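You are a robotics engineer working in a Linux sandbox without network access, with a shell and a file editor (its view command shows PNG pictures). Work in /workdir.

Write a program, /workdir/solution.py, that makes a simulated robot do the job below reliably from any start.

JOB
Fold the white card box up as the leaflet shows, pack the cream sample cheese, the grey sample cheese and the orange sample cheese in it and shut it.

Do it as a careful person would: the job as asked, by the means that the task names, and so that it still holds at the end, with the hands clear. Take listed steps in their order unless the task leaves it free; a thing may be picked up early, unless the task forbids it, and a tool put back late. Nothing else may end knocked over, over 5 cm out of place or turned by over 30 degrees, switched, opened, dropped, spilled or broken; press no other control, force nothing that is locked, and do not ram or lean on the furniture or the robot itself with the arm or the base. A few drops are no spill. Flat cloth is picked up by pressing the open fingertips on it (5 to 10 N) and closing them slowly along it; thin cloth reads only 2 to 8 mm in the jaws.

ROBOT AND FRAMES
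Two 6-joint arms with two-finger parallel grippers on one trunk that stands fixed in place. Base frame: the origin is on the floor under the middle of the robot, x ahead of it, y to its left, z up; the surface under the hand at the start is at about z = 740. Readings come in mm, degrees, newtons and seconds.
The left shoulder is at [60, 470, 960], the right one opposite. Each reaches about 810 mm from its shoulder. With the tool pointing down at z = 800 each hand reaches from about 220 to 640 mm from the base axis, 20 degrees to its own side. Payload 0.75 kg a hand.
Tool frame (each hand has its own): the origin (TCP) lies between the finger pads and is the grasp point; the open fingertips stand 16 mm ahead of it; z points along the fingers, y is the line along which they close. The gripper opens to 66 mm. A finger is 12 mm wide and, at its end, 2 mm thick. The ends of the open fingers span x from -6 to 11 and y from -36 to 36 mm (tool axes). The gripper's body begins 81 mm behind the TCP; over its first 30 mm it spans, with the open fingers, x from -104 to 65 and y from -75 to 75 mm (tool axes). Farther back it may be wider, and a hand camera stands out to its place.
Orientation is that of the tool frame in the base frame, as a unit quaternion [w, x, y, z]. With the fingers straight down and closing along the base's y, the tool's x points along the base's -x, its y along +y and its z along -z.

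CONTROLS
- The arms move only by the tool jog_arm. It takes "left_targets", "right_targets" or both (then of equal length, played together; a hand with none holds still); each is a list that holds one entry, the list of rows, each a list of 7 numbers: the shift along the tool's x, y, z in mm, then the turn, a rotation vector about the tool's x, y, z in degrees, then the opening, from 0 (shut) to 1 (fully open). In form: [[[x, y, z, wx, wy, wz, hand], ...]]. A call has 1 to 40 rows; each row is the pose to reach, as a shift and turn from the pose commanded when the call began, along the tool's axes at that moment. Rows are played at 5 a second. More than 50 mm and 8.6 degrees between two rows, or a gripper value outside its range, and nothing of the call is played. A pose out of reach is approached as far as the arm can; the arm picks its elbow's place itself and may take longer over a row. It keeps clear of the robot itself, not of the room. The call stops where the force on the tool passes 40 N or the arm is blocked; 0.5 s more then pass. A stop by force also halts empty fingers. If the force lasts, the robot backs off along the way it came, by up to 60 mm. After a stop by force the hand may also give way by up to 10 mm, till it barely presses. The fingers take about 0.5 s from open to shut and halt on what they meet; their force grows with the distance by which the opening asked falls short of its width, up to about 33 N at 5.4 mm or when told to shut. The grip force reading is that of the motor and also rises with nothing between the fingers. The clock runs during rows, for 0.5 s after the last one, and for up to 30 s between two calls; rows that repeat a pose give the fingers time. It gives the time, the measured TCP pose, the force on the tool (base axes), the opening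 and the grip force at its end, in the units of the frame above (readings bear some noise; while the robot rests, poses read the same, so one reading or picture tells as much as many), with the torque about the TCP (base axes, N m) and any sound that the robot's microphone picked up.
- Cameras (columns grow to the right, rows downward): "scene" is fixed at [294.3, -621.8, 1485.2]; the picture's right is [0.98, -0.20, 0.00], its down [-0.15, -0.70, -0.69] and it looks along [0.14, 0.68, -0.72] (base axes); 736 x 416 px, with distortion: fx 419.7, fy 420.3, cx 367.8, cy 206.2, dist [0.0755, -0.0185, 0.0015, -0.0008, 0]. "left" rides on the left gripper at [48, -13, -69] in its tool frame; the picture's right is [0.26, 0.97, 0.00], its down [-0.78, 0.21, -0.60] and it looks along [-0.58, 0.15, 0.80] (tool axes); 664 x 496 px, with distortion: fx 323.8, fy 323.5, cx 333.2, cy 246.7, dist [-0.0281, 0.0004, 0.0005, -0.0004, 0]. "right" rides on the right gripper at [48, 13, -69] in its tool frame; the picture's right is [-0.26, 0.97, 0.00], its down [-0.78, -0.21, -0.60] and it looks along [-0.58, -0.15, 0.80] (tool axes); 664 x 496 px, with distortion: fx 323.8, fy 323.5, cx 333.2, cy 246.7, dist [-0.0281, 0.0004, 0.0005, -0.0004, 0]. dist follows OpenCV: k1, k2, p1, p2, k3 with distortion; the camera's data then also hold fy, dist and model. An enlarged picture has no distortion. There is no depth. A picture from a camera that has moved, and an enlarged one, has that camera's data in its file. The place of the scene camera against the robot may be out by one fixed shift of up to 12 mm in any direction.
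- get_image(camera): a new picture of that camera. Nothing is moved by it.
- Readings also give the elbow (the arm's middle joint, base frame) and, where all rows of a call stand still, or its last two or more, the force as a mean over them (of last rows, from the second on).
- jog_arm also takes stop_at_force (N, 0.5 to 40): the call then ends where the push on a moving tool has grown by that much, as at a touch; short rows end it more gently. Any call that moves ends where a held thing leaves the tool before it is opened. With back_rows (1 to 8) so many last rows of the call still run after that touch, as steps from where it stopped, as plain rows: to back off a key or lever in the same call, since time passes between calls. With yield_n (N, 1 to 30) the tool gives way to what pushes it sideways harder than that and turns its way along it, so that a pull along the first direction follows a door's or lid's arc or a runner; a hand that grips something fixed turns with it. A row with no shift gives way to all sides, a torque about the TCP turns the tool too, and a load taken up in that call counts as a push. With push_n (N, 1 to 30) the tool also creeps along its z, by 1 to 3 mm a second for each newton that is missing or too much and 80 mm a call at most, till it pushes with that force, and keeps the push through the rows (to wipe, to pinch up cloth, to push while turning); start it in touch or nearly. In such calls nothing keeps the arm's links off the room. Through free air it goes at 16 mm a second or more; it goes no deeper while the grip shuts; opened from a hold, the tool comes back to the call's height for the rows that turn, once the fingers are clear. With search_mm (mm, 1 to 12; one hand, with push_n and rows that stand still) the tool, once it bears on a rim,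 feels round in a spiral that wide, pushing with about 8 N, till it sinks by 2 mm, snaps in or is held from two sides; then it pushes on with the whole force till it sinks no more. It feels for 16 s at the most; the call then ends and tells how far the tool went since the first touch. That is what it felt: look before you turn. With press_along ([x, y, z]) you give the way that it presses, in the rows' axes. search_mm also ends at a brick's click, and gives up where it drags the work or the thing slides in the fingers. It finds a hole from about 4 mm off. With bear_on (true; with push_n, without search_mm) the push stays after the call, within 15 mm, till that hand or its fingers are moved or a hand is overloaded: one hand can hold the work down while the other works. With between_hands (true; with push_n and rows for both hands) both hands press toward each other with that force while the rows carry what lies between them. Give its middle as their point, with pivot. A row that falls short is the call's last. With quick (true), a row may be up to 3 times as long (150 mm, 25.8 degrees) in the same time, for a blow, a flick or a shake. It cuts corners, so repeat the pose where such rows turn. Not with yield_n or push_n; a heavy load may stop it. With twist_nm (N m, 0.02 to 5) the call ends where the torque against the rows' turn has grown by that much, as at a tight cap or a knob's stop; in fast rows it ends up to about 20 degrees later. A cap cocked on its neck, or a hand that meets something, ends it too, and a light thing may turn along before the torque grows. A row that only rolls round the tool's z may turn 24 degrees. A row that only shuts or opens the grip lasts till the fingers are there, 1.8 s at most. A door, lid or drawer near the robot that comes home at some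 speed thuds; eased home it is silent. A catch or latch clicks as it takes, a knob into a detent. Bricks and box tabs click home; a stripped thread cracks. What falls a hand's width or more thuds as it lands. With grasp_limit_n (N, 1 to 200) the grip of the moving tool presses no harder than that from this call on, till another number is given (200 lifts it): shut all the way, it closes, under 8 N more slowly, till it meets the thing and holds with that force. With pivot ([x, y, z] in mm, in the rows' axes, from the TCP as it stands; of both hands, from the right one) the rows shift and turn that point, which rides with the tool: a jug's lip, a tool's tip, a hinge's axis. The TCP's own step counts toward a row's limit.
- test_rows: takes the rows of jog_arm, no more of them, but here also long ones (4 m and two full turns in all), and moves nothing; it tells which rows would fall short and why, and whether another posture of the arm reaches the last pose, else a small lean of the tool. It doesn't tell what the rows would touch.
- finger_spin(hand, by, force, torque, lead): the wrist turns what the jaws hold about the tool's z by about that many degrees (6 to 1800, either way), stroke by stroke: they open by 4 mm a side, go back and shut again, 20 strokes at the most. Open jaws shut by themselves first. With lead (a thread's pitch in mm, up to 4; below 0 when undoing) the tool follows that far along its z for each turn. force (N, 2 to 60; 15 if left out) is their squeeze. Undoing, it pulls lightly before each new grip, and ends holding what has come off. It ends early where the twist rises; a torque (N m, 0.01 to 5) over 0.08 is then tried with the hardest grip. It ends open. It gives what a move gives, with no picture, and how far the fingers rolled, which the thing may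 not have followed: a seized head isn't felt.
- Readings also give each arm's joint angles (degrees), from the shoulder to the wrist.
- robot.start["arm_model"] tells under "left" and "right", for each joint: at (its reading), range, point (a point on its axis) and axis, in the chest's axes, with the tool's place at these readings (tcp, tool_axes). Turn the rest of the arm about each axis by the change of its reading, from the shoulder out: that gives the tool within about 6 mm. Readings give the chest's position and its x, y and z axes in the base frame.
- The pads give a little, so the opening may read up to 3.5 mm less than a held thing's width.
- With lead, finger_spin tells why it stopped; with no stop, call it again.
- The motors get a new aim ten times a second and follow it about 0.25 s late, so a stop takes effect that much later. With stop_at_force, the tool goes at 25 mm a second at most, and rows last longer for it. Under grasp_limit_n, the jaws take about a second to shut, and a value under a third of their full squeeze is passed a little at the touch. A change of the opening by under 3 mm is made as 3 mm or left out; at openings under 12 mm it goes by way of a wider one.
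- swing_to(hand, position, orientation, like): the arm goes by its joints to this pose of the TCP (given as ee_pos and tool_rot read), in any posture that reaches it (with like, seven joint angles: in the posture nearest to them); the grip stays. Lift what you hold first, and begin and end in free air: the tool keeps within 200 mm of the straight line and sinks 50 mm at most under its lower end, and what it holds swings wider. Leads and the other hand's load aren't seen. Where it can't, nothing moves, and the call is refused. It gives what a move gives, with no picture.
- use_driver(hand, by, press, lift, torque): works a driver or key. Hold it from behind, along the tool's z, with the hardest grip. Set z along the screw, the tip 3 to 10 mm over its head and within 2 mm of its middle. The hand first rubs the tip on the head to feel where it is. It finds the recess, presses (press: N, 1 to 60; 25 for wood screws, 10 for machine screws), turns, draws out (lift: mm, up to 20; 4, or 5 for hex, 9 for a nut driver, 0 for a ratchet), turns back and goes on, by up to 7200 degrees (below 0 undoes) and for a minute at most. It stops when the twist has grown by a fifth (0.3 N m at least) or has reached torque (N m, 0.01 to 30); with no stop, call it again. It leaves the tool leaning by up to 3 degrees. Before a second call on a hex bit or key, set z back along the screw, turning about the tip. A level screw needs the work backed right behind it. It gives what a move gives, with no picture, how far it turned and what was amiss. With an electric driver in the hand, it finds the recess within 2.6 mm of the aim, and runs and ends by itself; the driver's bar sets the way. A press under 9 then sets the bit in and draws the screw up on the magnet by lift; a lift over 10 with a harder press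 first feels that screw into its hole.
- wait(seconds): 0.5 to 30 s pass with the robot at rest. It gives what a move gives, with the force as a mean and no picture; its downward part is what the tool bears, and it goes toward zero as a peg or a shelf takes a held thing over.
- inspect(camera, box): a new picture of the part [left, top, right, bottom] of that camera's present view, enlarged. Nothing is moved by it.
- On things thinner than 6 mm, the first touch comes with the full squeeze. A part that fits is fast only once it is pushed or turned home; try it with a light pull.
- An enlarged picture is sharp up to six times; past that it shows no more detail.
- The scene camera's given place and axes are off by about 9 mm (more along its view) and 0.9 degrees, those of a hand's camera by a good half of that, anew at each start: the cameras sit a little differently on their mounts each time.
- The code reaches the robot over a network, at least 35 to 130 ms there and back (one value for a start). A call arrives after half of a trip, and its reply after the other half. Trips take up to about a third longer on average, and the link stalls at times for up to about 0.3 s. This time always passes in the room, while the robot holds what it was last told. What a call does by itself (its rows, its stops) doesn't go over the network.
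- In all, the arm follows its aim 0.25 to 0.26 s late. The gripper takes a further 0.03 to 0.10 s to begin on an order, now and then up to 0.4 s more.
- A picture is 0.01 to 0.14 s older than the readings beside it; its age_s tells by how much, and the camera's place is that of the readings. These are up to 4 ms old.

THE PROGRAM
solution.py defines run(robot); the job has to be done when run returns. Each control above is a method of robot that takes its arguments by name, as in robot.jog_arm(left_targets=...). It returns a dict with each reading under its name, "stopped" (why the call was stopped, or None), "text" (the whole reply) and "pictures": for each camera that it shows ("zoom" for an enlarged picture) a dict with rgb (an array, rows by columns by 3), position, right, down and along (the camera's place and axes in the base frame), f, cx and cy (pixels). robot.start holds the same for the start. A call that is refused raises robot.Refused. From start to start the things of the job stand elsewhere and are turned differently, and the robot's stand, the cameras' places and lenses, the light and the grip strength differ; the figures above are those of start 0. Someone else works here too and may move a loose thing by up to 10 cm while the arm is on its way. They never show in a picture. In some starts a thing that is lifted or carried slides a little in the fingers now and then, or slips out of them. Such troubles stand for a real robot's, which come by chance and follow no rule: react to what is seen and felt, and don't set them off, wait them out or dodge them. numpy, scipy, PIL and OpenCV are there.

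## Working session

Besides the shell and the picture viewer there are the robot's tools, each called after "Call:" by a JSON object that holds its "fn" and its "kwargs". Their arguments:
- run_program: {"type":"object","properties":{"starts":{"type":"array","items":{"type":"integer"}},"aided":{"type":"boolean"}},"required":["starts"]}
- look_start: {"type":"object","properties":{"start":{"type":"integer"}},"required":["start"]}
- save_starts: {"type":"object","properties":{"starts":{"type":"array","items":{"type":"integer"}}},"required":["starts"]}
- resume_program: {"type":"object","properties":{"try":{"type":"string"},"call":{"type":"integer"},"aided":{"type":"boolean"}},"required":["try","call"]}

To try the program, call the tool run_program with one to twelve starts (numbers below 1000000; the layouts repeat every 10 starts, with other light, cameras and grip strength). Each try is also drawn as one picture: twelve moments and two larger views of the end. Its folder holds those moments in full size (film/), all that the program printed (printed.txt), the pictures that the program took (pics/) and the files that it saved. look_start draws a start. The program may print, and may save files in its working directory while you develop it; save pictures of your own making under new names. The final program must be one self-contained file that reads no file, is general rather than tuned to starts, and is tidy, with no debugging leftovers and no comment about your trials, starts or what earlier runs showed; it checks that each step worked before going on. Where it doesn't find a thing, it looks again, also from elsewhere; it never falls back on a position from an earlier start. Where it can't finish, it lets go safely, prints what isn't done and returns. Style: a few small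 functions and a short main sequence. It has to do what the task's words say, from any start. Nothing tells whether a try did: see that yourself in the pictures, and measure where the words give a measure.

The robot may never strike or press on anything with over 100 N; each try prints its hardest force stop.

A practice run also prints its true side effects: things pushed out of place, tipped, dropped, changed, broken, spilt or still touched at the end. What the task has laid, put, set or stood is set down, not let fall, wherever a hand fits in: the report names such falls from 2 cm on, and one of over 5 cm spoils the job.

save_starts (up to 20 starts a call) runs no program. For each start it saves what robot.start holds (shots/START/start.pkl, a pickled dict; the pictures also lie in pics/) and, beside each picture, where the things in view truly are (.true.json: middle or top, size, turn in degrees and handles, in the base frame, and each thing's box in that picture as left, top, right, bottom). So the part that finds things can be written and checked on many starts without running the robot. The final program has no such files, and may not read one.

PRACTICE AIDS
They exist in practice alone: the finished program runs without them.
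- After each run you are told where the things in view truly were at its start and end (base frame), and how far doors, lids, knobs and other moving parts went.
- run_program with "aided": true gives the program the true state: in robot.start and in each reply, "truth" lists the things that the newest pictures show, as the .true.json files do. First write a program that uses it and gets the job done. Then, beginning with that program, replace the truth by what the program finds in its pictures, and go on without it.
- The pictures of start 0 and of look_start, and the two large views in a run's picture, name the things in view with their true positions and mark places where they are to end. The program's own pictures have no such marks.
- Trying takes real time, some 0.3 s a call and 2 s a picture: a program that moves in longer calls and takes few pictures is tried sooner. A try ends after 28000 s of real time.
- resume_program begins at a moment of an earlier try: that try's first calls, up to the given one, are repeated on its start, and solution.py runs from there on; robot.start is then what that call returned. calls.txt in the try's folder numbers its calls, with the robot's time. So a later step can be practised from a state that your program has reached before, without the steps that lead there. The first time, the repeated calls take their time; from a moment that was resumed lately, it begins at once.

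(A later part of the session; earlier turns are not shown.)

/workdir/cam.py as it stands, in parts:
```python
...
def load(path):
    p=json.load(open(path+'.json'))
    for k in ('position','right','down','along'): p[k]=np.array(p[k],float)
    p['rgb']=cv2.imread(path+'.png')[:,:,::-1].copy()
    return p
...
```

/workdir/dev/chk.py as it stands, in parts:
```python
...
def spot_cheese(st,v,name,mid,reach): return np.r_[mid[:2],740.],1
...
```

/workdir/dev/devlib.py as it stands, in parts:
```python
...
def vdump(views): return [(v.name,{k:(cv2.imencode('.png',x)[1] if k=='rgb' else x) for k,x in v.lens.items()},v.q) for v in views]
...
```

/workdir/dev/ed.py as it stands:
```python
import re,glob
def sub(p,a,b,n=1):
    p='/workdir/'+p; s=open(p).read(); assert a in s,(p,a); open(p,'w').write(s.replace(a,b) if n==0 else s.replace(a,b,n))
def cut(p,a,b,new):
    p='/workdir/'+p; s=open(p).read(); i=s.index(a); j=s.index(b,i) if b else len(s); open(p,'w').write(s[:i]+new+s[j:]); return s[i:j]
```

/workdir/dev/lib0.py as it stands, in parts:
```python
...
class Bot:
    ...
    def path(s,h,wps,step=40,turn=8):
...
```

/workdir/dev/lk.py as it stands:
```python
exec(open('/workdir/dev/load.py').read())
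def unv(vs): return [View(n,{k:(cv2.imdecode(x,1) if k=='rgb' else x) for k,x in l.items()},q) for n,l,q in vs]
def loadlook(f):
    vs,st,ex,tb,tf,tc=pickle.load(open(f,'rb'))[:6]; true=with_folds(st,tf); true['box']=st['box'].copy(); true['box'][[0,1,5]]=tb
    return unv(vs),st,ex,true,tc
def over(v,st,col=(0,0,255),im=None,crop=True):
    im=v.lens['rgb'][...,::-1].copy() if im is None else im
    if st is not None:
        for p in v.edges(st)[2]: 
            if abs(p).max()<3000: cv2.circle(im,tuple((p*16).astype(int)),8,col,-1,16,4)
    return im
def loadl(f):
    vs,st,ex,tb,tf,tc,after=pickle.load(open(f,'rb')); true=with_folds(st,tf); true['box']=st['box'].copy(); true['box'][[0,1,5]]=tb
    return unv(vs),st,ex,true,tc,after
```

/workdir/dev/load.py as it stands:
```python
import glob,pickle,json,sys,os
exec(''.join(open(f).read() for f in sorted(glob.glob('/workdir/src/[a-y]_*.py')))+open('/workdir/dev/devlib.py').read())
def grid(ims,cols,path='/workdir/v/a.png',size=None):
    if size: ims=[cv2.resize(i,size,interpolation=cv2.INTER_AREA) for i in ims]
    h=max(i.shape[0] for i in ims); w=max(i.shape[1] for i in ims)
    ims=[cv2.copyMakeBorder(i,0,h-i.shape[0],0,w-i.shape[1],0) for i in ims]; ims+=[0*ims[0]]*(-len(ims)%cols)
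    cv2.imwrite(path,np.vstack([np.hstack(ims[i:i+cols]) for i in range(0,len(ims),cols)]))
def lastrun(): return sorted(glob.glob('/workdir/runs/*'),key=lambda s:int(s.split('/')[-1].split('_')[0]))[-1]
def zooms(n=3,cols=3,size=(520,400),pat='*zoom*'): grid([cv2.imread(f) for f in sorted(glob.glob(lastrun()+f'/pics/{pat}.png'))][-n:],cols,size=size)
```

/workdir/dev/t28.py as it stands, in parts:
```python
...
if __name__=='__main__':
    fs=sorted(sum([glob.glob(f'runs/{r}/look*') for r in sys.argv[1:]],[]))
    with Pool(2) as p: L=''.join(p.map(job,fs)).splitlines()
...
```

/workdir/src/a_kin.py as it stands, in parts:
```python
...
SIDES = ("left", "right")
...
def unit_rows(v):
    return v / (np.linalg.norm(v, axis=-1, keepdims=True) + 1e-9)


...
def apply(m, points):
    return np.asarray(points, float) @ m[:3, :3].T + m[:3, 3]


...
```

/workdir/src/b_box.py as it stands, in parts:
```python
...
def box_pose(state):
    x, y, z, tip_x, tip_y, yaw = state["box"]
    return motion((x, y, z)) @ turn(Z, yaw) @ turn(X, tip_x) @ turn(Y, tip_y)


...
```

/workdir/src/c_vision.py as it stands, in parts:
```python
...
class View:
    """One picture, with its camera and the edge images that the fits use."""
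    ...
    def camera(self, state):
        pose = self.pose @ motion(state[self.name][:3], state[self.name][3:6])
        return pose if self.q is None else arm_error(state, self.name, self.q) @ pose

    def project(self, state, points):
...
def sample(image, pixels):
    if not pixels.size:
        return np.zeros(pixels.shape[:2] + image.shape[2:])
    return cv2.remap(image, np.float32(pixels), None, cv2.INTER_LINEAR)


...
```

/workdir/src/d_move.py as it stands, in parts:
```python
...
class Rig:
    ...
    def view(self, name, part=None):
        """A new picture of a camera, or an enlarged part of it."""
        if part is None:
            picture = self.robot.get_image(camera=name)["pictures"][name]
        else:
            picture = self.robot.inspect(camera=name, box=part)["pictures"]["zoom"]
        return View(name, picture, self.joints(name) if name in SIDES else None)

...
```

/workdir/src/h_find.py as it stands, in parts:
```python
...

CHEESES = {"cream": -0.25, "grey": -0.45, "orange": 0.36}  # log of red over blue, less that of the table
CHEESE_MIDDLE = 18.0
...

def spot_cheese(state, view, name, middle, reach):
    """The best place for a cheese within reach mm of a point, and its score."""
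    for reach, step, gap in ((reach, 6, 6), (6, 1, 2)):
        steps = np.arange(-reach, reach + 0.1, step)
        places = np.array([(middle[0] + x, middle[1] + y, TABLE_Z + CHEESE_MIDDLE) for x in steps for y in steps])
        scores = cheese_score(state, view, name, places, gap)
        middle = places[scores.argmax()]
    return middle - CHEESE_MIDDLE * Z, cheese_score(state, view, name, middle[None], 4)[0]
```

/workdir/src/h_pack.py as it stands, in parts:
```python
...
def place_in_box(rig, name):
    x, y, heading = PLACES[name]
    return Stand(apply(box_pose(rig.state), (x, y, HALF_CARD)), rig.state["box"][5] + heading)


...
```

```bash
cd /workdir && cat runs/059_start1/pics/047_left.json; ls runs/059_start1 | grep -v look_; cat >> dev/lk.py <<'E'
def picsof(run,cam=None):
    """(call, View, state, cheeses) of every picture the program took"""
    calls=[int(l.split()[0]) for l in open(run+'/calls.txt') if l.split()[-1] in('get_image','inspect')]
    fs=[f for f in sorted(glob.glob(run+'/pics/*.png'),key=lambda f:int(f.split('/')[-1].split('_')[0])) if '/000_' not in f]
    assert len(fs)==len(calls),(len(fs),len(calls))
    L=[]; f=open(run+'/log.pkl','rb')
    while 1:
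        try: L.append(pickle.load(f))
        except EOFError: break
    for n,f in zip(calls,fs):
        name=f.split('_')[-1][:-4].replace('zoom','scene')
        if cam and name!=cam: continue
        prev=[v for m,v in L if m<n]
        if not prev: continue
        d=pickle.loads(prev[-1]); j=json.load(open(f[:-4]+'.json')); j={k:(np.array(v) if isinstance(v,list) else v) for k,v in j.items()}
        tc=dict(d.get('tc',{})); tc.update({t['name'].split()[0]:t['centre'] for t in d['reading'].get('truth') or [] if 'cheese' in t['name']})
        yield n,(lambda f=f,j=j,d=d,name=name: View(name,dict(j,rgb=cv2.imread(f)[...,::-1]),np.delete(d['reading'][name+'_joint angles'],2) if name in SIDES else None)),d['state'],tc
E
cat > dev/t29.py <<'E'
exec(open('/workdir/dev/lk.py').read())
ims=[]
for s in (1,2,4,6,7,9):
    for n,mk,st,tc in picsof(f'runs/059_start{s}','left'):
        if not 36<n<(48 if s!=1 else 53): continue
        v=mk(); out=f'{s}:{n} '; im=v.lens['rgb'][...,::-1].copy()
        for k in CHEESES:
            p,sc=spot_cheese(st,v,k,(400,250),180); t=np.array(tc[k]); q,tsc=spot_cheese(st,v,k,t,6)
            out+=f'| {k[0]} {sc:.2f} {p[:2].round()} true {tsc:.2f} {t[:2].round()}'
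            cv2.circle(im,tuple(v.project(st,p+18*Z).astype(int)),25,{'c':(255,0,0),'g':(0,0,0),'o':(0,0,255)}[k[0]],1)
        print(out)
        if s==1 and n in(38,46,49,51): ims.append(im)
grid(ims,2)
E
python3 dev/t29.py
```

```text
{"position": [191.7, 368.3, 1073.8], "right": [0.3103, 0.9481, -0.0698], "down": [0.6111, -0.1427, 0.7786], "along": [0.7283, -0.2842, -0.6235], "f": 323.8, "cx": 333.2, "cy": 246.7, "fy": 323.5, "dist": [-0.0281, 0.0004, 0.0005, -0.0004, 0], "model": "radial", "age_s": 0.074}calls.txt
film
film.png
log.pkl
pics
printed.txt
solution.py
1:38 | c 0.58 [345. 222.] true 0.60 [346. 221.]| g 0.58 [360. 141.] true 0.68 [591. 218.]| o 0.25 [568. 331.] true 0.69 [614. 326.]
1:40 | c 0.59 [345. 223.] true 0.59 [346. 221.]| g 0.61 [359. 141.] true 0.73 [591. 218.]| o 0.25 [568. 332.] true 0.74 [614. 326.]
1:42 | c 0.58 [345. 222.] true 0.58 [346. 221.]| g 0.60 [359. 140.] true 0.70 [591. 218.]| o 0.23 [568. 332.] true 0.69 [614. 326.]
1:44 | c 0.29 [586. 222.] true 0.00 [346. 221.]| g 0.48 [446. 133.] true 0.82 [591. 218.]| o 0.16 [572. 331.] true 0.80 [614. 326.]
1:46 | c 0.36 [345. 220.] true 0.36 [346. 221.]| g 0.52 [308.  93.] true 0.00 [591. 218.]| o 0.00 [549.  77.] true 0.00 [614. 326.]
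1:49 | c 0.65 [344. 223.] true 0.65 [346. 221.]| g 0.49 [357. 139.] true 0.21 [591. 218.]| o 0.22 [567. 331.] true 0.67 [614. 326.]
1:51 | c 0.59 [346. 223.] true 0.59 [346. 221.]| g 0.60 [359. 139.] true 0.74 [591. 218.]| o 0.21 [569. 333.] true 0.66 [614. 326.]
2:38 | c 0.66 [365. 276.] true 0.65 [352. 282.]| g 0.82 [458. 245.] true 0.80 [445. 251.]| o 0.17 [573. 274.] true 0.72 [605. 263.]
2:40 | c 0.65 [364. 276.] true 0.65 [352. 282.]| g 0.82 [457. 245.] true 0.82 [445. 251.]| o 0.20 [580. 268.] true 0.74 [605. 263.]
2:42 | c 0.66 [364. 275.] true 0.66 [352. 282.]| g 0.80 [457. 245.] true 0.80 [445. 251.]| o 0.19 [580. 266.] true 0.74 [605. 263.]
2:44 | c 0.17 [582. 100.] true 0.00 [352. 282.]| g 0.86 [454. 246.] true 0.86 [445. 251.]| o 0.19 [586. 268.] true 0.78 [605. 263.]
2:46 | c 0.16 [451. 247.] true 0.00 [352. 282.]| g 0.93 [453. 246.] true 0.93 [445. 251.]| o 0.20 [580. 258.] true 0.78 [605. 263.]
4:38 | c 0.29 [496. 272.] true 0.68 [622. 210.]| g 0.84 [498. 272.] true 0.84 [498. 277.]| o 0.95 [296. 306.] true 0.95 [295. 308.]
4:40 | c 0.11 [499. 271.] true 0.80 [622. 210.]| g 0.97 [498. 272.] true 0.97 [498. 277.]| o 0.00 [550. 425.] true 0.00 [295. 308.]
4:42 | c 0.26 [496. 272.] true 0.67 [622. 210.]| g 0.86 [497. 272.] true 0.86 [498. 277.]| o 0.95 [295. 306.] true 0.95 [295. 308.]
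4:44 | c 0.28 [496. 272.] true 0.65 [622. 210.]| g 0.84 [498. 272.] true 0.84 [498. 277.]| o 0.95 [296. 306.] true 0.95 [295. 308.]
4:46 | c 0.17 [496. 271.] true 0.31 [622. 210.]| g 0.95 [497. 271.] true 0.95 [498. 277.]| o 0.00 [553. 194.] true 0.00 [295. 308.]
6:38 | c 0.55 [388. 277.] true 0.54 [378. 280.]| g 0.48 [415. 164.] true 0.57 [663. 274.]| o 0.62 [468. 250.] true 0.62 [462. 252.]
6:40 | c 0.17 [419. 283.] true 0.00 [378. 280.]| g 0.49 [494. 148.] true 0.75 [663. 274.]| o 0.82 [468. 251.] true 0.82 [462. 252.]
6:42 | c 0.11 [358. 163.] true 0.00 [378. 280.]| g 0.47 [414. 165.] true 0.68 [663. 274.]| o 0.72 [467. 249.] true 0.72 [462. 252.]
6:44 | c 0.60 [386. 277.] true 0.60 [378. 280.]| g 0.49 [413. 165.] true 0.53 [663. 274.]| o 0.65 [467. 249.] true 0.65 [462. 252.]
6:46 | c 0.55 [386. 277.] true 0.55 [378. 280.]| g 0.52 [352. 128.] true 0.58 [663. 274.]| o 0.59 [467. 250.] true 0.64 [462. 252.]
7:38 | c 0.66 [514. 279.] true 0.66 [505. 284.]| g 0.91 [423. 255.] true 0.91 [418. 259.]| o 0.79 [586. 304.] true 0.85 [584. 308.]
7:40 | c 0.68 [514. 279.] true 0.68 [505. 284.]| g 0.90 [423. 255.] true 0.90 [418. 259.]| o 0.79 [586. 304.] true 0.88 [584. 308.]
7:42 | c 0.69 [514. 279.] true 0.69 [505. 284.]| g 0.91 [423. 255.] true 0.91 [418. 259.]| o 0.79 [586. 304.] true 0.87 [584. 308.]
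7:44 | c 0.80 [511. 279.] true 0.80 [505. 284.]| g 0.55 [422. 254.] true 0.55 [418. 259.]| o 0.81 [586. 302.] true 0.83 [584. 308.]
9:38 | c 0.61 [496. 329.] true 0.62 [492. 331.]| g 0.82 [406. 249.] true 0.82 [405. 250.]| o 0.74 [538. 217.] true 0.74 [536. 220.]
9:40 | c 0.64 [493. 330.] true 0.64 [492. 331.]| g 0.82 [405. 250.] true 0.82 [405. 250.]| o 0.74 [535. 219.] true 0.74 [536. 220.]
9:42 | c 0.64 [492. 330.] true 0.64 [492. 331.]| g 0.81 [405. 250.] true 0.81 [405. 250.]| o 0.75 [535. 219.] true 0.75 [536. 220.]
9:44 | c 0.85 [491. 330.] true 0.85 [492. 331.]| g 0.50 [479. 168.] true 0.11 [405. 250.]| o 0.88 [534. 219.] true 0.88 [536. 220.]
```

View /workdir/v/a.png

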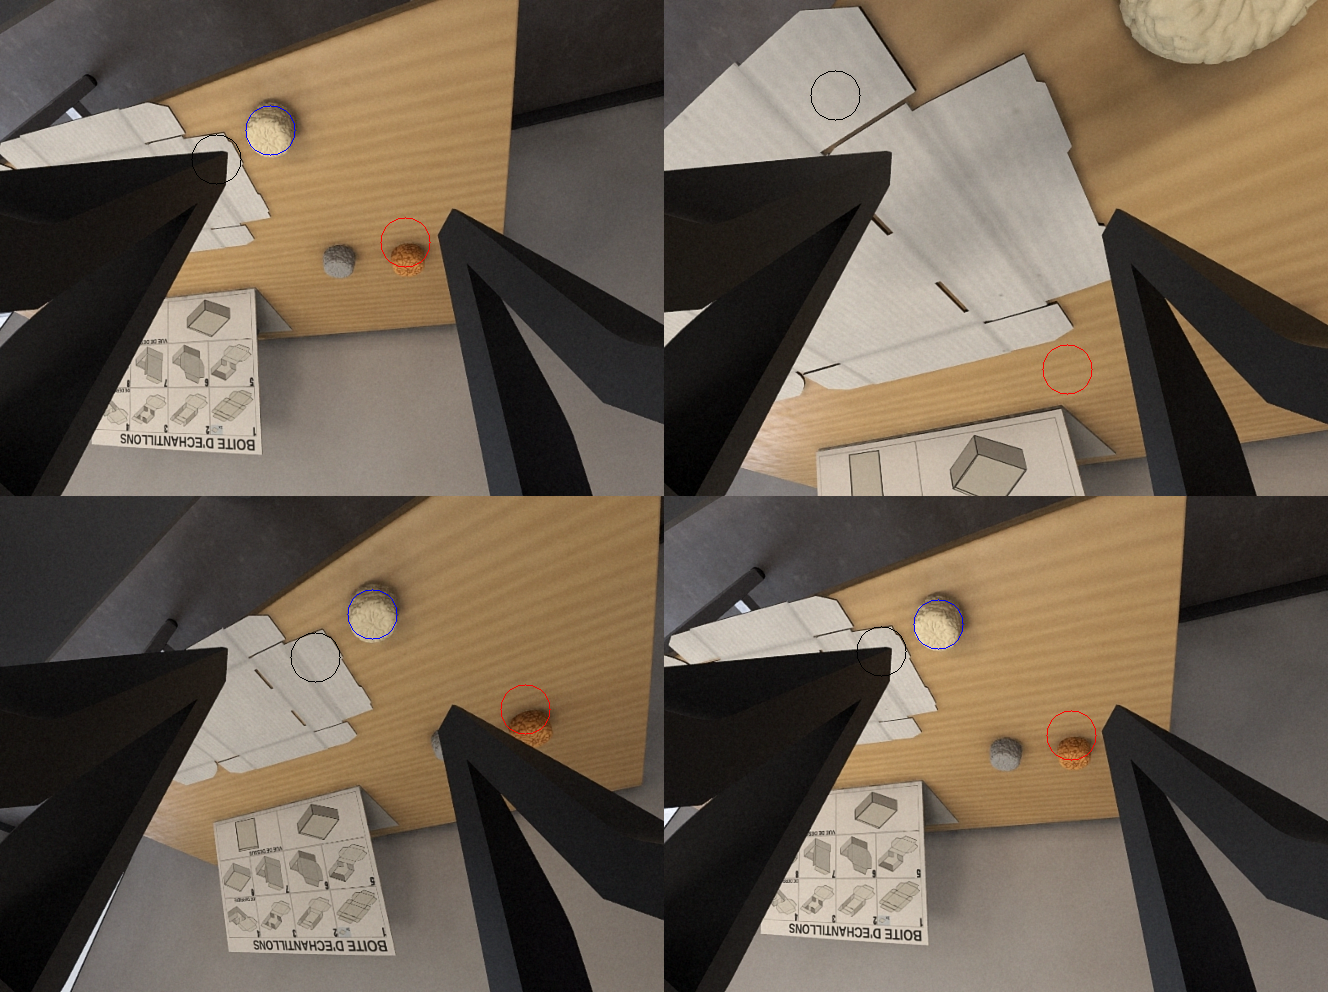

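```bash
cd /workdir && cat > dev/t30.py <<'E'
exec(open('/workdir/dev/lk.py').read())
# dataset: left/scene views with cheese truth corrected by the calibration's offset
import collections
D=[]
for r in sorted(glob.glob('runs/05[789]_*')):
    if not os.path.exists(r+'/log.pkl'): continue
    try:
        P=[p for p in picsof(r) if p[0]>34]
    except AssertionError as e: print(r,e); continue
    k=0
    for i,(n,mk,st,tc) in enumerate(P):
        if len(tc)<3: continue
        v=mk()
        if v.name=='right': continue
        near=[k for k,p in tc.items() if (lambda px: 30<px[0]<v.rgb.shape[1]-30 and 30<px[1]<v.rgb.shape[0]-30 and v.clear[int(px[1]),int(px[0])]>0)(v.project(st,np.array(p,float)))]
        ex=n<60 or any(p[1]<120 for p in tc.values()) or n>P[-1][0]-100
        if near and (ex or i%9==0): D.append((r[5:].replace('_start','s'),n,vdump([v]),st,tc))
    print(r,len(D))
pickle.dump(D,open('/tmp/cheese.pkl','wb'))
E
python3 dev/t30.py; ls -la /tmp/cheese.pkl
```

```text
runs/057_start8 13
runs/058_start13 23
runs/058_start15 46
runs/058_start17 57
runs/059_start1 78
runs/059_start2 91
runs/059_start4 128
runs/059_start6 160
runs/059_start7 164
runs/059_start9 187
-rw-r--r-- 1 agent agent 80387507 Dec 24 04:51 /tmp/cheese.pkl
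```

```bash
cd /workdir && cat > dev/t31.py <<'E'
exec(open('/workdir/dev/lk.py').read())
D=pickle.load(open('/tmp/cheese.pkl','rb')); S={k:[] for k in CHEESES}; crops={k:[] for k in CHEESES}; card=[]
for tag,n,vd,st,tc in D:
    v=unv(vd)[0]; col=np.dstack([v.wood,np.log(v.rgb[...,1]+20)]); col=col-np.median(col[v.wood>.35],0)
    for k,p in tc.items():
        p=np.array(p,float); px=v.project(st,p)
        if not(30<px[0]<v.rgb.shape[1]-30 and 30<px[1]<v.rgb.shape[0]-30 and v.clear[int(px[1]),int(px[0])]>0): continue
        q,sc=spot_cheese(st,v,k,p,12)
        if sc<.4: continue
        c=v.project(st,q+18*Z); r=25*v.lens['f']/np.linalg.norm(v.camera(st)[:3,3]-q)
        m=np.zeros(v.clear.shape,np.uint8); cv2.circle(m,tuple(c.astype(int)),int(r*.7),1,-1); m=(m>0)&(v.clear>0)
        g=col[...,1]; tex=abs(cv2.GaussianBlur(g,(0,0),.7)-cv2.GaussianBlur(g,(0,0),2.5))
        S[k].append((tag,n,v.name,sc,r,*np.percentile(col[m][:,0],(15,50,85)),*np.percentile(col[m][:,1],(15,50,85)),tex[m].mean()))
        crops[k].append((sc,cv2.resize(cv2.getRectSubPix(v.lens['rgb'][...,::-1].copy(),(int(4*r),int(4*r)),tuple(c)),(100,100))))
    if n<60:
        c=v.project(st,apply(box_pose(st),(0,120,0)))
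        if 20<c[0]<v.rgb.shape[1]-20 and 20<c[1]<v.rgb.shape[0]-20 and v.clear[int(c[1]),int(c[0])]>0:
            g=col[...,1]; tex=abs(cv2.GaussianBlur(g,(0,0),.7)-cv2.GaussianBlur(g,(0,0),2.5)); x,y=c.astype(int); card.append((*col[y-5:y+5,x-5:x+5].mean((0,1)),tex[y-10:y+10,x-10:x+10].mean()))
for k in S:
    A=np.array([s[3:] for s in S[k]]); print(k,len(A)); print(np.percentile(A,(2,20,50,80,98),axis=0).round(3))
print('card',np.percentile(card,(2,20,50,80,98),axis=0).round(3))
ims=[]
for k in S:
    c=sorted(crops[k],key=lambda c:c[0]); c=[c[int(i)] for i in np.linspace(0,len(c)-1,32)]
    for sc,im in c: cv2.putText(im,f'{sc:.2f}',(2,12),0,.4,(255,255,255)); ims.append(im)
grid(ims,16)
E
python3 dev/t31.py
```

```text
cream 102
[[ 0.48 14.2  -0.32 -0.28 -0.24 -0.53  0.04  0.28  0.01]
 [ 0.6  18.04 -0.26 -0.25 -0.22 -0.2   0.26  0.33  0.02]
 [ 0.68 20.45 -0.25 -0.23 -0.2   0.07  0.29  0.36  0.03]
 [ 0.79 23.13 -0.24 -0.22 -0.17  0.2   0.33  0.37  0.04]
 [ 0.86 50.47 -0.22 -0.19 -0.15  0.32  0.38  0.44  0.05]]
grey 139
[[ 0.48 13.34 -0.47 -0.46 -0.45 -0.53 -0.27 -0.01  0.02]
 [ 0.67 16.83 -0.46 -0.45 -0.43 -0.39 -0.05  0.05  0.02]
 [ 0.87 19.6  -0.45 -0.43 -0.41 -0.21  0.04  0.09  0.03]
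 [ 0.93 21.95 -0.44 -0.42 -0.37 -0.04  0.07  0.11  0.04]
 [ 0.97 51.08 -0.42 -0.36 -0.3   0.04  0.1   0.17  0.06]]
orange 97
[[ 0.44 14.76 -0.24  0.27  0.38 -0.61 -0.3  -0.09  0.03]
 [ 0.68 16.    0.24  0.33  0.43 -0.5  -0.21 -0.02  0.05]
 [ 0.76 19.17  0.29  0.37  0.47 -0.31 -0.11  0.04  0.06]
 [ 0.85 22.16  0.31  0.39  0.53 -0.22 -0.05  0.1   0.07]
 [ 0.95 52.09  0.35  0.42  0.57 -0.16  0.02  0.27  0.11]]
card [[-0.5   0.27  0.01]
 [-0.45  0.3   0.01]
 [-0.45  0.32  0.01]
 [-0.43  0.35  0.01]
 [-0.42  0.4   0.02]]
```

View /workdir/v/a.png

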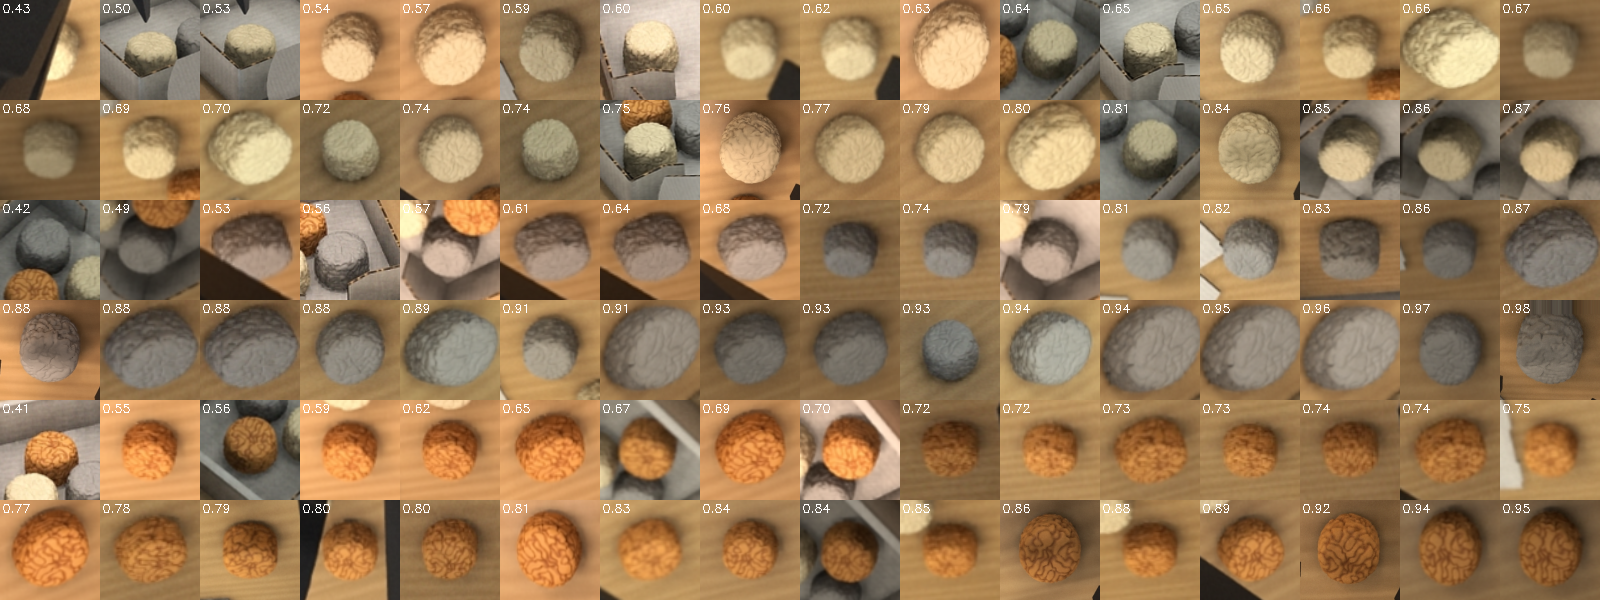

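```bash
cd /workdir && cp src/h_find.py old/h_find_ctx7.py && cat > /tmp/e.py <<'E'
exec(open('/workdir/dev/ed.py').read())
cut('src/h_find.py','CHEESES =','def spot_cheese','''# Colour of each top against the table: log of red over blue, and log of green.
CHEESES = {"cream": (-0.23, 0.33), "grey": (-0.44, 0.03), "orange": (0.37, -0.08)}
CHEESE_MIDDLE = 18.0
SURE_CHEESE = 0.45


def cheese_score(state, view, name, places, gap):
    """For each place, how well the top has a cheese's colour, times the share of its outline that stands out."""
    sight = unit_rows(places - view.camera(state)[:3, 3])[:, None]
    across, angles = unit_rows(np.cross(sight, X)), np.radians(np.arange(0, 360, 12))[:, None]
    out = np.cos(angles) * across + np.sin(angles) * np.cross(sight, across)
    ring = unit_rows(out * (1, 1, 0))
    rim = places[:, None] + 18 * ring + 10 * np.sign(out) * Z + 8 * out
    colour = cv2.GaussianBlur(np.dstack([view.wood, np.log(view.rgb[..., 1] + 20)]), (0, 0), 1.2)
    colour -= np.median(colour[view.wood > 0.35], 0)
    pixels = [view.project(state, p) for p in (places[:, None] + 9 * ring + 18 * Z, rim - gap * out, rim + gap * out)]
    top, inner, outer = (sample(colour, p) - CHEESES[name] for p in pixels)
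    like = np.exp(-(((np.median(top, 1) / (0.15, 0.26)) ** 2).sum(1)) ** 2)
    contrast = np.tanh(np.linalg.norm((inner - outer) * (1, 0.4), axis=2) / 0.17) * np.exp(-(inner[..., 0] / 0.3) ** 2)
    seen = sample(view.clear, pixels[1]) * sample(view.clear, pixels[2])
    return like * (contrast * seen * (inner[..., 1] > -1.2)).sum(1) / np.maximum(seen.sum(1), 0.7 * len(angles))


''')
E
python3 /tmp/e.py; cat > dev/t32.py <<'E'
exec(open('/workdir/dev/lk.py').read())
old={**globals()}; exec(open('old/h_find_ctx7.py').read(),old)
from multiprocessing import Pool
D=pickle.load(open('/tmp/cheese.pkl','rb'))
steps=np.arange(-270,271,6.); G=np.array([(500+x,180+y,758) for x in steps for y in steps if 280<500+x<740])
def job(i):
    tag,n,vd,st,tc=D[i]; v=unv(vd)[0]; out=[]
    for k,p in tc.items():
        p=np.array(p,float); px=v.project(st,p)
        q,sc=spot_cheese(st,v,k,p,12); q0,sc0=old['spot_cheese'](st,v,k,p,12)
        far=G[np.linalg.norm((G-p)[:,:2],axis=1)>45]; s=cheese_score(st,v,k,far,6); f,fs=spot_cheese(st,v,k,far[s.argmax()],0)
        out.append((i,k,p[1]<120,sc,sc0,np.linalg.norm(q-q0),fs,f))
    return out
with Pool(2) as p: R=sum(p.map(job,range(len(D))),[])
ims=[]
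for k in CHEESES:
    for inbox in (0,1):
        A=np.array([r[3:6] for r in R if r[1]==k and r[2]==inbox and max(r[3],r[4])>.4]); print(k,inbox,len(A),'new',np.percentile(A[:,0],(0,5,20,50)).round(2),'old',np.percentile(A[:,1],(0,5,20,50)).round(2),'shift',np.percentile(A[:,2],(50,90,100)).round(1))
    F=sorted([r for r in R if r[1]==k],key=lambda r:-r[6])[:12]; print('  false',[(D[r[0]][0],D[r[0]][1],round(float(r[6]),2)) for r in F])
    for r in F:
        tag,n,vd,st,tc=D[r[0]]; v=unv(vd)[0]; c=v.project(st,r[7]+18*Z); rr=25*v.lens['f']/np.linalg.norm(v.camera(st)[:3,3]-r[7])
        im=cv2.resize(cv2.getRectSubPix(v.lens['rgb'][...,::-1].copy(),(int(5*rr),int(5*rr)),tuple(c)),(130,130)); cv2.putText(im,f'{r[6]:.2f}',(2,12),0,.4,(0,255,0)); cv2.circle(im,(65,65),26,(0,255,0)); ims.append(im)
grid(ims,12)
E
export OMP_NUM_THREADS=1; time python3 dev/t32.py
```

```text
cream 0 88 new [0.18 0.59 0.66 0.78] old [0.43 0.54 0.62 0.69] shift [0.  1.  9.4]
cream 1 35 new [0.42 0.49 0.54 0.74] old [0.17 0.5  0.53 0.69] shift [ 0.   2.8 13. ]
  false [('059s6', 487, 0.37), ('059s9', 529, 0.35), ('059s2', 40, 0.35), ('059s2', 38, 0.34), ('059s2', 42, 0.34), ('059s9', 40, 0.3), ('059s2', 340, 0.3), ('059s4', 51, 0.29), ('059s9', 38, 0.29), ('057s8', 303, 0.28), ('059s6', 38, 0.28), ('059s6', 46, 0.27)]
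grey 0 122 new [0.56 0.78 0.87 0.94] old [0.53 0.57 0.74 0.88] shift [0.  1.  1.4]
grey 1 24 new [0.42 0.43 0.47 0.56] old [0.23 0.27 0.47 0.55] shift [ 0.  20.6 26. ]
  false [('058s15', 399, 0.67), ('059s4', 566, 0.66), ('057s8', 307, 0.65), ('058s13', 51, 0.65), ('059s4', 568, 0.65), ('059s4', 563, 0.64), ('058s15', 371, 0.63), ('058s15', 367, 0.63), ('058s15', 363, 0.62), ('058s15', 385, 0.62), ('058s15', 381, 0.62), ('058s15', 389, 0.62)]
orange 0 97 new [0.   0.52 0.87 0.93] old [0.38 0.55 0.64 0.75] shift [ 1.   2.  29.1]
orange 1 14 new [0.23 0.36 0.5  0.62] old [0.39 0.41 0.44 0.58] shift [ 1.   9.8 27.5]
  false [('059s9', 40, 0.18), ('058s15', 382, 0.16), ('059s9', 42, 0.16), ('059s2', 46, 0.16), ('059s6', 452, 0.16), ('059s9', 502, 0.16), ('058s15', 386, 0.16), ('059s6', 468, 0.15), ('058s15', 364, 0.15), ('059s9', 495, 0.15), ('059s9', 38, 0.15), ('058s15', 51, 0.15)]
real	0m56.512s
user	1m39.821s
sys	0m7.812s
```

View /workdir/v/a.png

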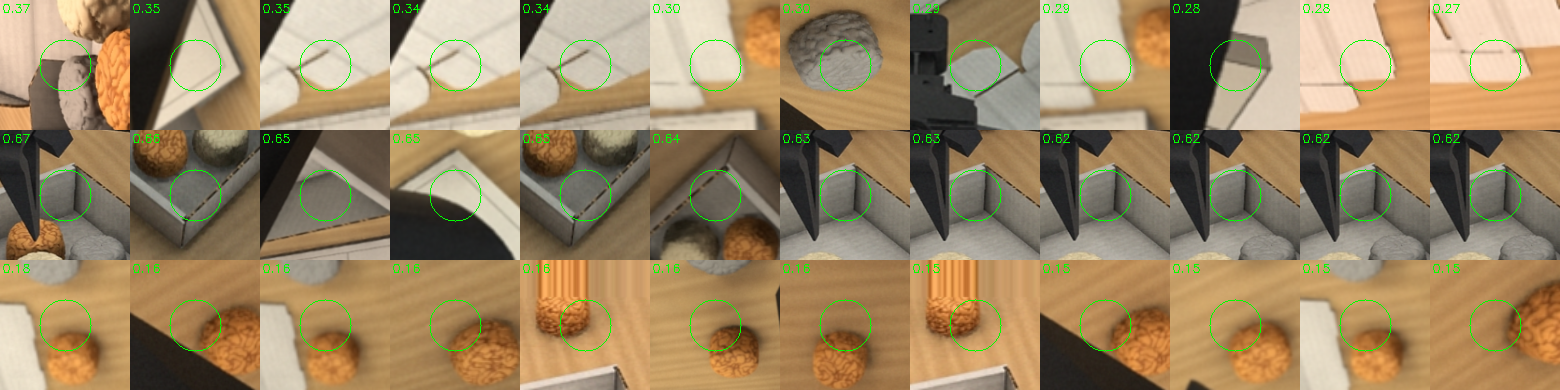

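```bash
cd /workdir && cat > dev/t33.py <<'E'
exec(open('/workdir/dev/lk.py').read())
def tex(st,v,p):
    g=np.log(v.rgb[...,1]+20); t=abs(cv2.GaussianBlur(g,(0,0),.8)-cv2.GaussianBlur(g,(0,0),2))
    P=np.array([(x,y,z) for x in(-12,-6,0,6,12) for y in (-12,-6,0,6,12) for z in (14,24,34)])+p
    return np.median(sample(t,v.project(st,P)[None]))
for f in sorted(sum([glob.glob(f'runs/{r}/look*') for r in sys.argv[1:]],[])):
    d=pickle.load(open(f,'rb'))
    if d[4].get('back',0)<20 or d[4].get('lid',0)>20: continue
    vs,st,ex,true,tc,after=loadl(f)
    R=type('R',(),{'state':after}); out=f[5:].replace('_start','s').replace('/look_',':')[:-4]
    for k in CHEESES:
        p=place_in_box(R,k).point; there=np.linalg.norm(np.array(tc[k])[:2]-p[:2])<20
        out+=f' | {k[0]}{"+" if there else "-"} '+' '.join(f'{spot_cheese(after,v,k,p,6)[1]:.2f}' for v in vs)
        if k=='grey': out+=' tex '+' '.join(f'{tex(after,v,p)*1000:.0f}' for v in vs)
    print(out)
E
python3 dev/t33.py '059*'
```

```text
059s4:518 | c- 0.01 0.00 0.01 | g- 0.26 0.29 0.26 tex 6 6 5 | o- 0.00 0.00 0.00
059s4:538 | c+ 0.86 0.74 0.07 | g- 0.29 0.31 0.32 tex 8 6 6 | o- 0.00 0.00 0.00
059s4:552 | c+ 0.88 0.88 0.00 | g+ 0.69 0.79 0.70 tex 15 13 15 | o- 0.00 0.00 0.00
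059s4:566 | c+ 0.72 0.85 0.00 | g+ 0.44 0.60 0.74 tex 16 16 14 | o+ 0.86 0.87 0.00
059s4:570 | c+ 0.77 0.23 0.05 | g+ 0.55 0.25 0.00 tex 15 31 43 | o+ 0.58 0.35 0.00
059s6:432 | c- 0.00 0.01 0.00 | g- 0.27 0.34 0.29 tex 5 4 4 | o- 0.00 0.00 0.00
059s6:452 | c+ 0.67 0.55 0.50 | g- 0.29 0.42 0.36 tex 5 5 5 | o- 0.00 0.00 0.00
059s6:468 | c+ 0.67 0.43 0.53 | g+ 0.47 0.78 0.69 tex 17 19 13 | o- 0.00 0.00 0.00
059s6:484 | c+ 0.75 0.41 0.58 | g+ 0.56 0.62 0.72 tex 16 18 15 | o+ 0.43 0.38 0.49
059s6:488 | c+ 0.74 0.21 0.00 | g+ 0.57 0.02 0.00 tex 16 38 52 | o+ 0.51 0.01 0.00
059s9:484 | c- 0.00 0.00 0.00 | g- 0.26 0.28 0.25 tex 5 5 4 | o- 0.00 0.00 0.00
059s9:498 | c+ 0.70 0.77 0.39 | g- 0.35 0.36 0.38 tex 5 5 4 | o- 0.00 0.00 0.00
059s9:512 | c+ 0.66 0.82 0.51 | g+ 0.43 0.77 0.70 tex 19 13 11 | o- 0.00 0.00 0.00
059s9:526 | c+ 0.77 0.85 0.48 | g+ 0.40 0.62 0.66 tex 17 15 17 | o+ 0.64 0.68 0.01
059s9:530 | c+ 0.74 0.45 0.00 | g+ 0.38 0.37 0.00 tex 15 28 34 | o+ 0.61 0.36 0.00
```

```bash
cd /workdir && cat > /tmp/e.py <<'E'
exec(open('/workdir/dev/ed.py').read())
cut('src/h_find.py','# Colour of each top','def spot_cheese','''# Colour of each top against the table: log of red over blue, and log of green.
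CHEESES = {"cream": (-0.23, 0.33), "grey": (-0.44, 0.03), "orange": (0.37, -0.08)}
CHEESE_MIDDLE = 18.0
SURE_CHEESE = 0.45


def cheese_score(state, view, name, places, gap):
    """For each place, how far the picture shows a cheese's top colour, wrinkled rind and round outline there."""
    sight = unit_rows(places - view.camera(state)[:3, 3])[:, None]
    across, angles = unit_rows(np.cross(sight, X)), np.radians(np.arange(0, 360, 12))[:, None]
    out = np.cos(angles) * across + np.sin(angles) * np.cross(sight, across)
    ring = unit_rows(out * (1, 1, 0))
    rim = places[:, None] + 18 * ring + 10 * np.sign(out) * Z + 8 * out
    top, core, inner, outer = (view.project(state, points) for points in (
        places[:, None] + 9 * ring + 18 * Z, rim - 13 * out, rim - gap * out, rim + gap * out))
    colour = cv2.GaussianBlur(np.dstack([view.wood, np.log(view.rgb[..., 1] + 20)]), (0, 0), 1)
    wrinkles = cv2.blur(abs(colour[..., 1] - cv2.GaussianBlur(colour[..., 1], (0, 0), 2)), (3, 3))
    colour -= np.median(colour[view.wood > 0.35], 0) + CHEESES[name]
    like = np.exp(-((np.median(sample(colour, top), 1) / (0.15, 0.26)) ** 2).sum(1) ** 2)
    rough = np.clip(np.percentile(sample(wrinkles, core), 35, 1) / np.percentile(wrinkles, 30) / ROUGH, 0, 1)
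    seen = sample(view.clear, inner) * sample(view.clear, outer)
    inner, outer = sample(colour, inner), sample(colour, outer)
    outline = np.tanh(np.linalg.norm((inner - outer) * (1, 0.4), axis=2) / 0.17) * np.exp(-(inner[..., 0] / 0.3) ** 2)
    global LASTR; LASTR = np.percentile(sample(wrinkles, core), 35, 1) / np.percentile(wrinkles, 30)
    return like * rough * (outline * seen).sum(1) / np.maximum(seen.sum(1), 0.7 * len(angles))
ROUGH=.01

''')
E
python3 /tmp/e.py; sed -e 's/out.append((i,k,p\[1\]<120,sc,sc0,np.linalg.norm(q-q0),fs,f))/fr=LASTR[0]; spot_cheese(st,v,k,q,0); out.append((i,k,p[1]<120,sc,sc0,np.linalg.norm(q-q0),fs,f,LASTR[0],fr))/' dev/t32.py > dev/t34.py; cat >> dev/t34.py <<'E'
for k in CHEESES:
    print(k,'true rough',np.percentile([r[8] for r in R if r[1]==k and r[3]>.45],(0,2,5,20,50)).round(1),'false rough',np.percentile([r[9] for r in R if r[1]==k and r[6]>.3] or [0],(20,50,80,95,100)).round(1))
print([(D[r[0]][0],D[r[0]][1],round(float(r[6]),2),round(float(r[9]),1)) for r in R if r[6]>.45 and r[9]>1.8])
E
export OMP_NUM_THREADS=1; time python3 dev/t34.py | grep -v "  false"
```

```text
cream 0 88 new [0.19 0.59 0.67 0.79] old [0.43 0.54 0.62 0.69] shift [ 0.   1.  10.3]
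cream 1 35 new [0.45 0.51 0.55 0.74] old [0.17 0.5  0.53 0.69] shift [ 0.   1.4 12.4]
grey 0 122 new [0.24 0.8  0.88 0.95] old [0.53 0.57 0.74 0.88] shift [ 0.   1.  10.2]
grey 1 24 new [0.42 0.43 0.5  0.56] old [0.23 0.27 0.47 0.55] shift [ 0.  17.7 26. ]
orange 0 97 new [0.11 0.54 0.86 0.93] old [0.38 0.55 0.64 0.75] shift [ 1.   2.1 26. ]
orange 1 14 new [0.23 0.43 0.57 0.64] old [0.39 0.41 0.44 0.58] shift [ 2.2 12.4 27.5]
cream true rough [0.9 1.  1.1 1.6 2. ] false rough [0.1 1.2 1.7 3.5 4.1]
grey true rough [1.1 1.5 1.7 2.  2.5] false rough [ 1.   1.4  2.4  5.8 13.4]
orange true rough [0.5 3.3 3.7 4.3 6.1] false rough [0. 0. 0. 0. 0.]
[('057s8', 353, 0.54, 3.0), ('058s13', 51, 0.63, 3.3), ('058s13', 129, 0.54, 2.6), ('058s15', 346, 0.48, 5.5), ('058s15', 363, 0.63, 1.9), ('058s15', 367, 0.63, 2.1), ('058s15', 381, 0.62, 1.9), ('058s15', 399, 0.67, 2.1), ('058s15', 400, 0.55, 2.2), ('059s2', 58, 0.51, 6.0), ('059s4', 540, 0.47, 6.2), ('059s4', 549, 0.52, 2.0), ('059s4', 554, 0.46, 2.3), ('059s4', 569, 0.5, 1.9), ('059s6', 434, 0.58, 13.4), ('059s6', 454, 0.54, 10.9), ('059s6', 472, 0.58, 2.3), ('059s6', 486, 0.53, 1.9), ('059s9', 498, 0.56, 3.4), ('059s9', 512, 0.52, 3.6), ('059s9', 523, 0.55, 3.3), ('059s9', 526, 0.47, 1.9), ('059s9', 528, 0.57, 2.8), ('059s9', 544, 0.53, 6.0)]
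real	1m30.577s
user	2m47.327s
sys	0m10.038s
```

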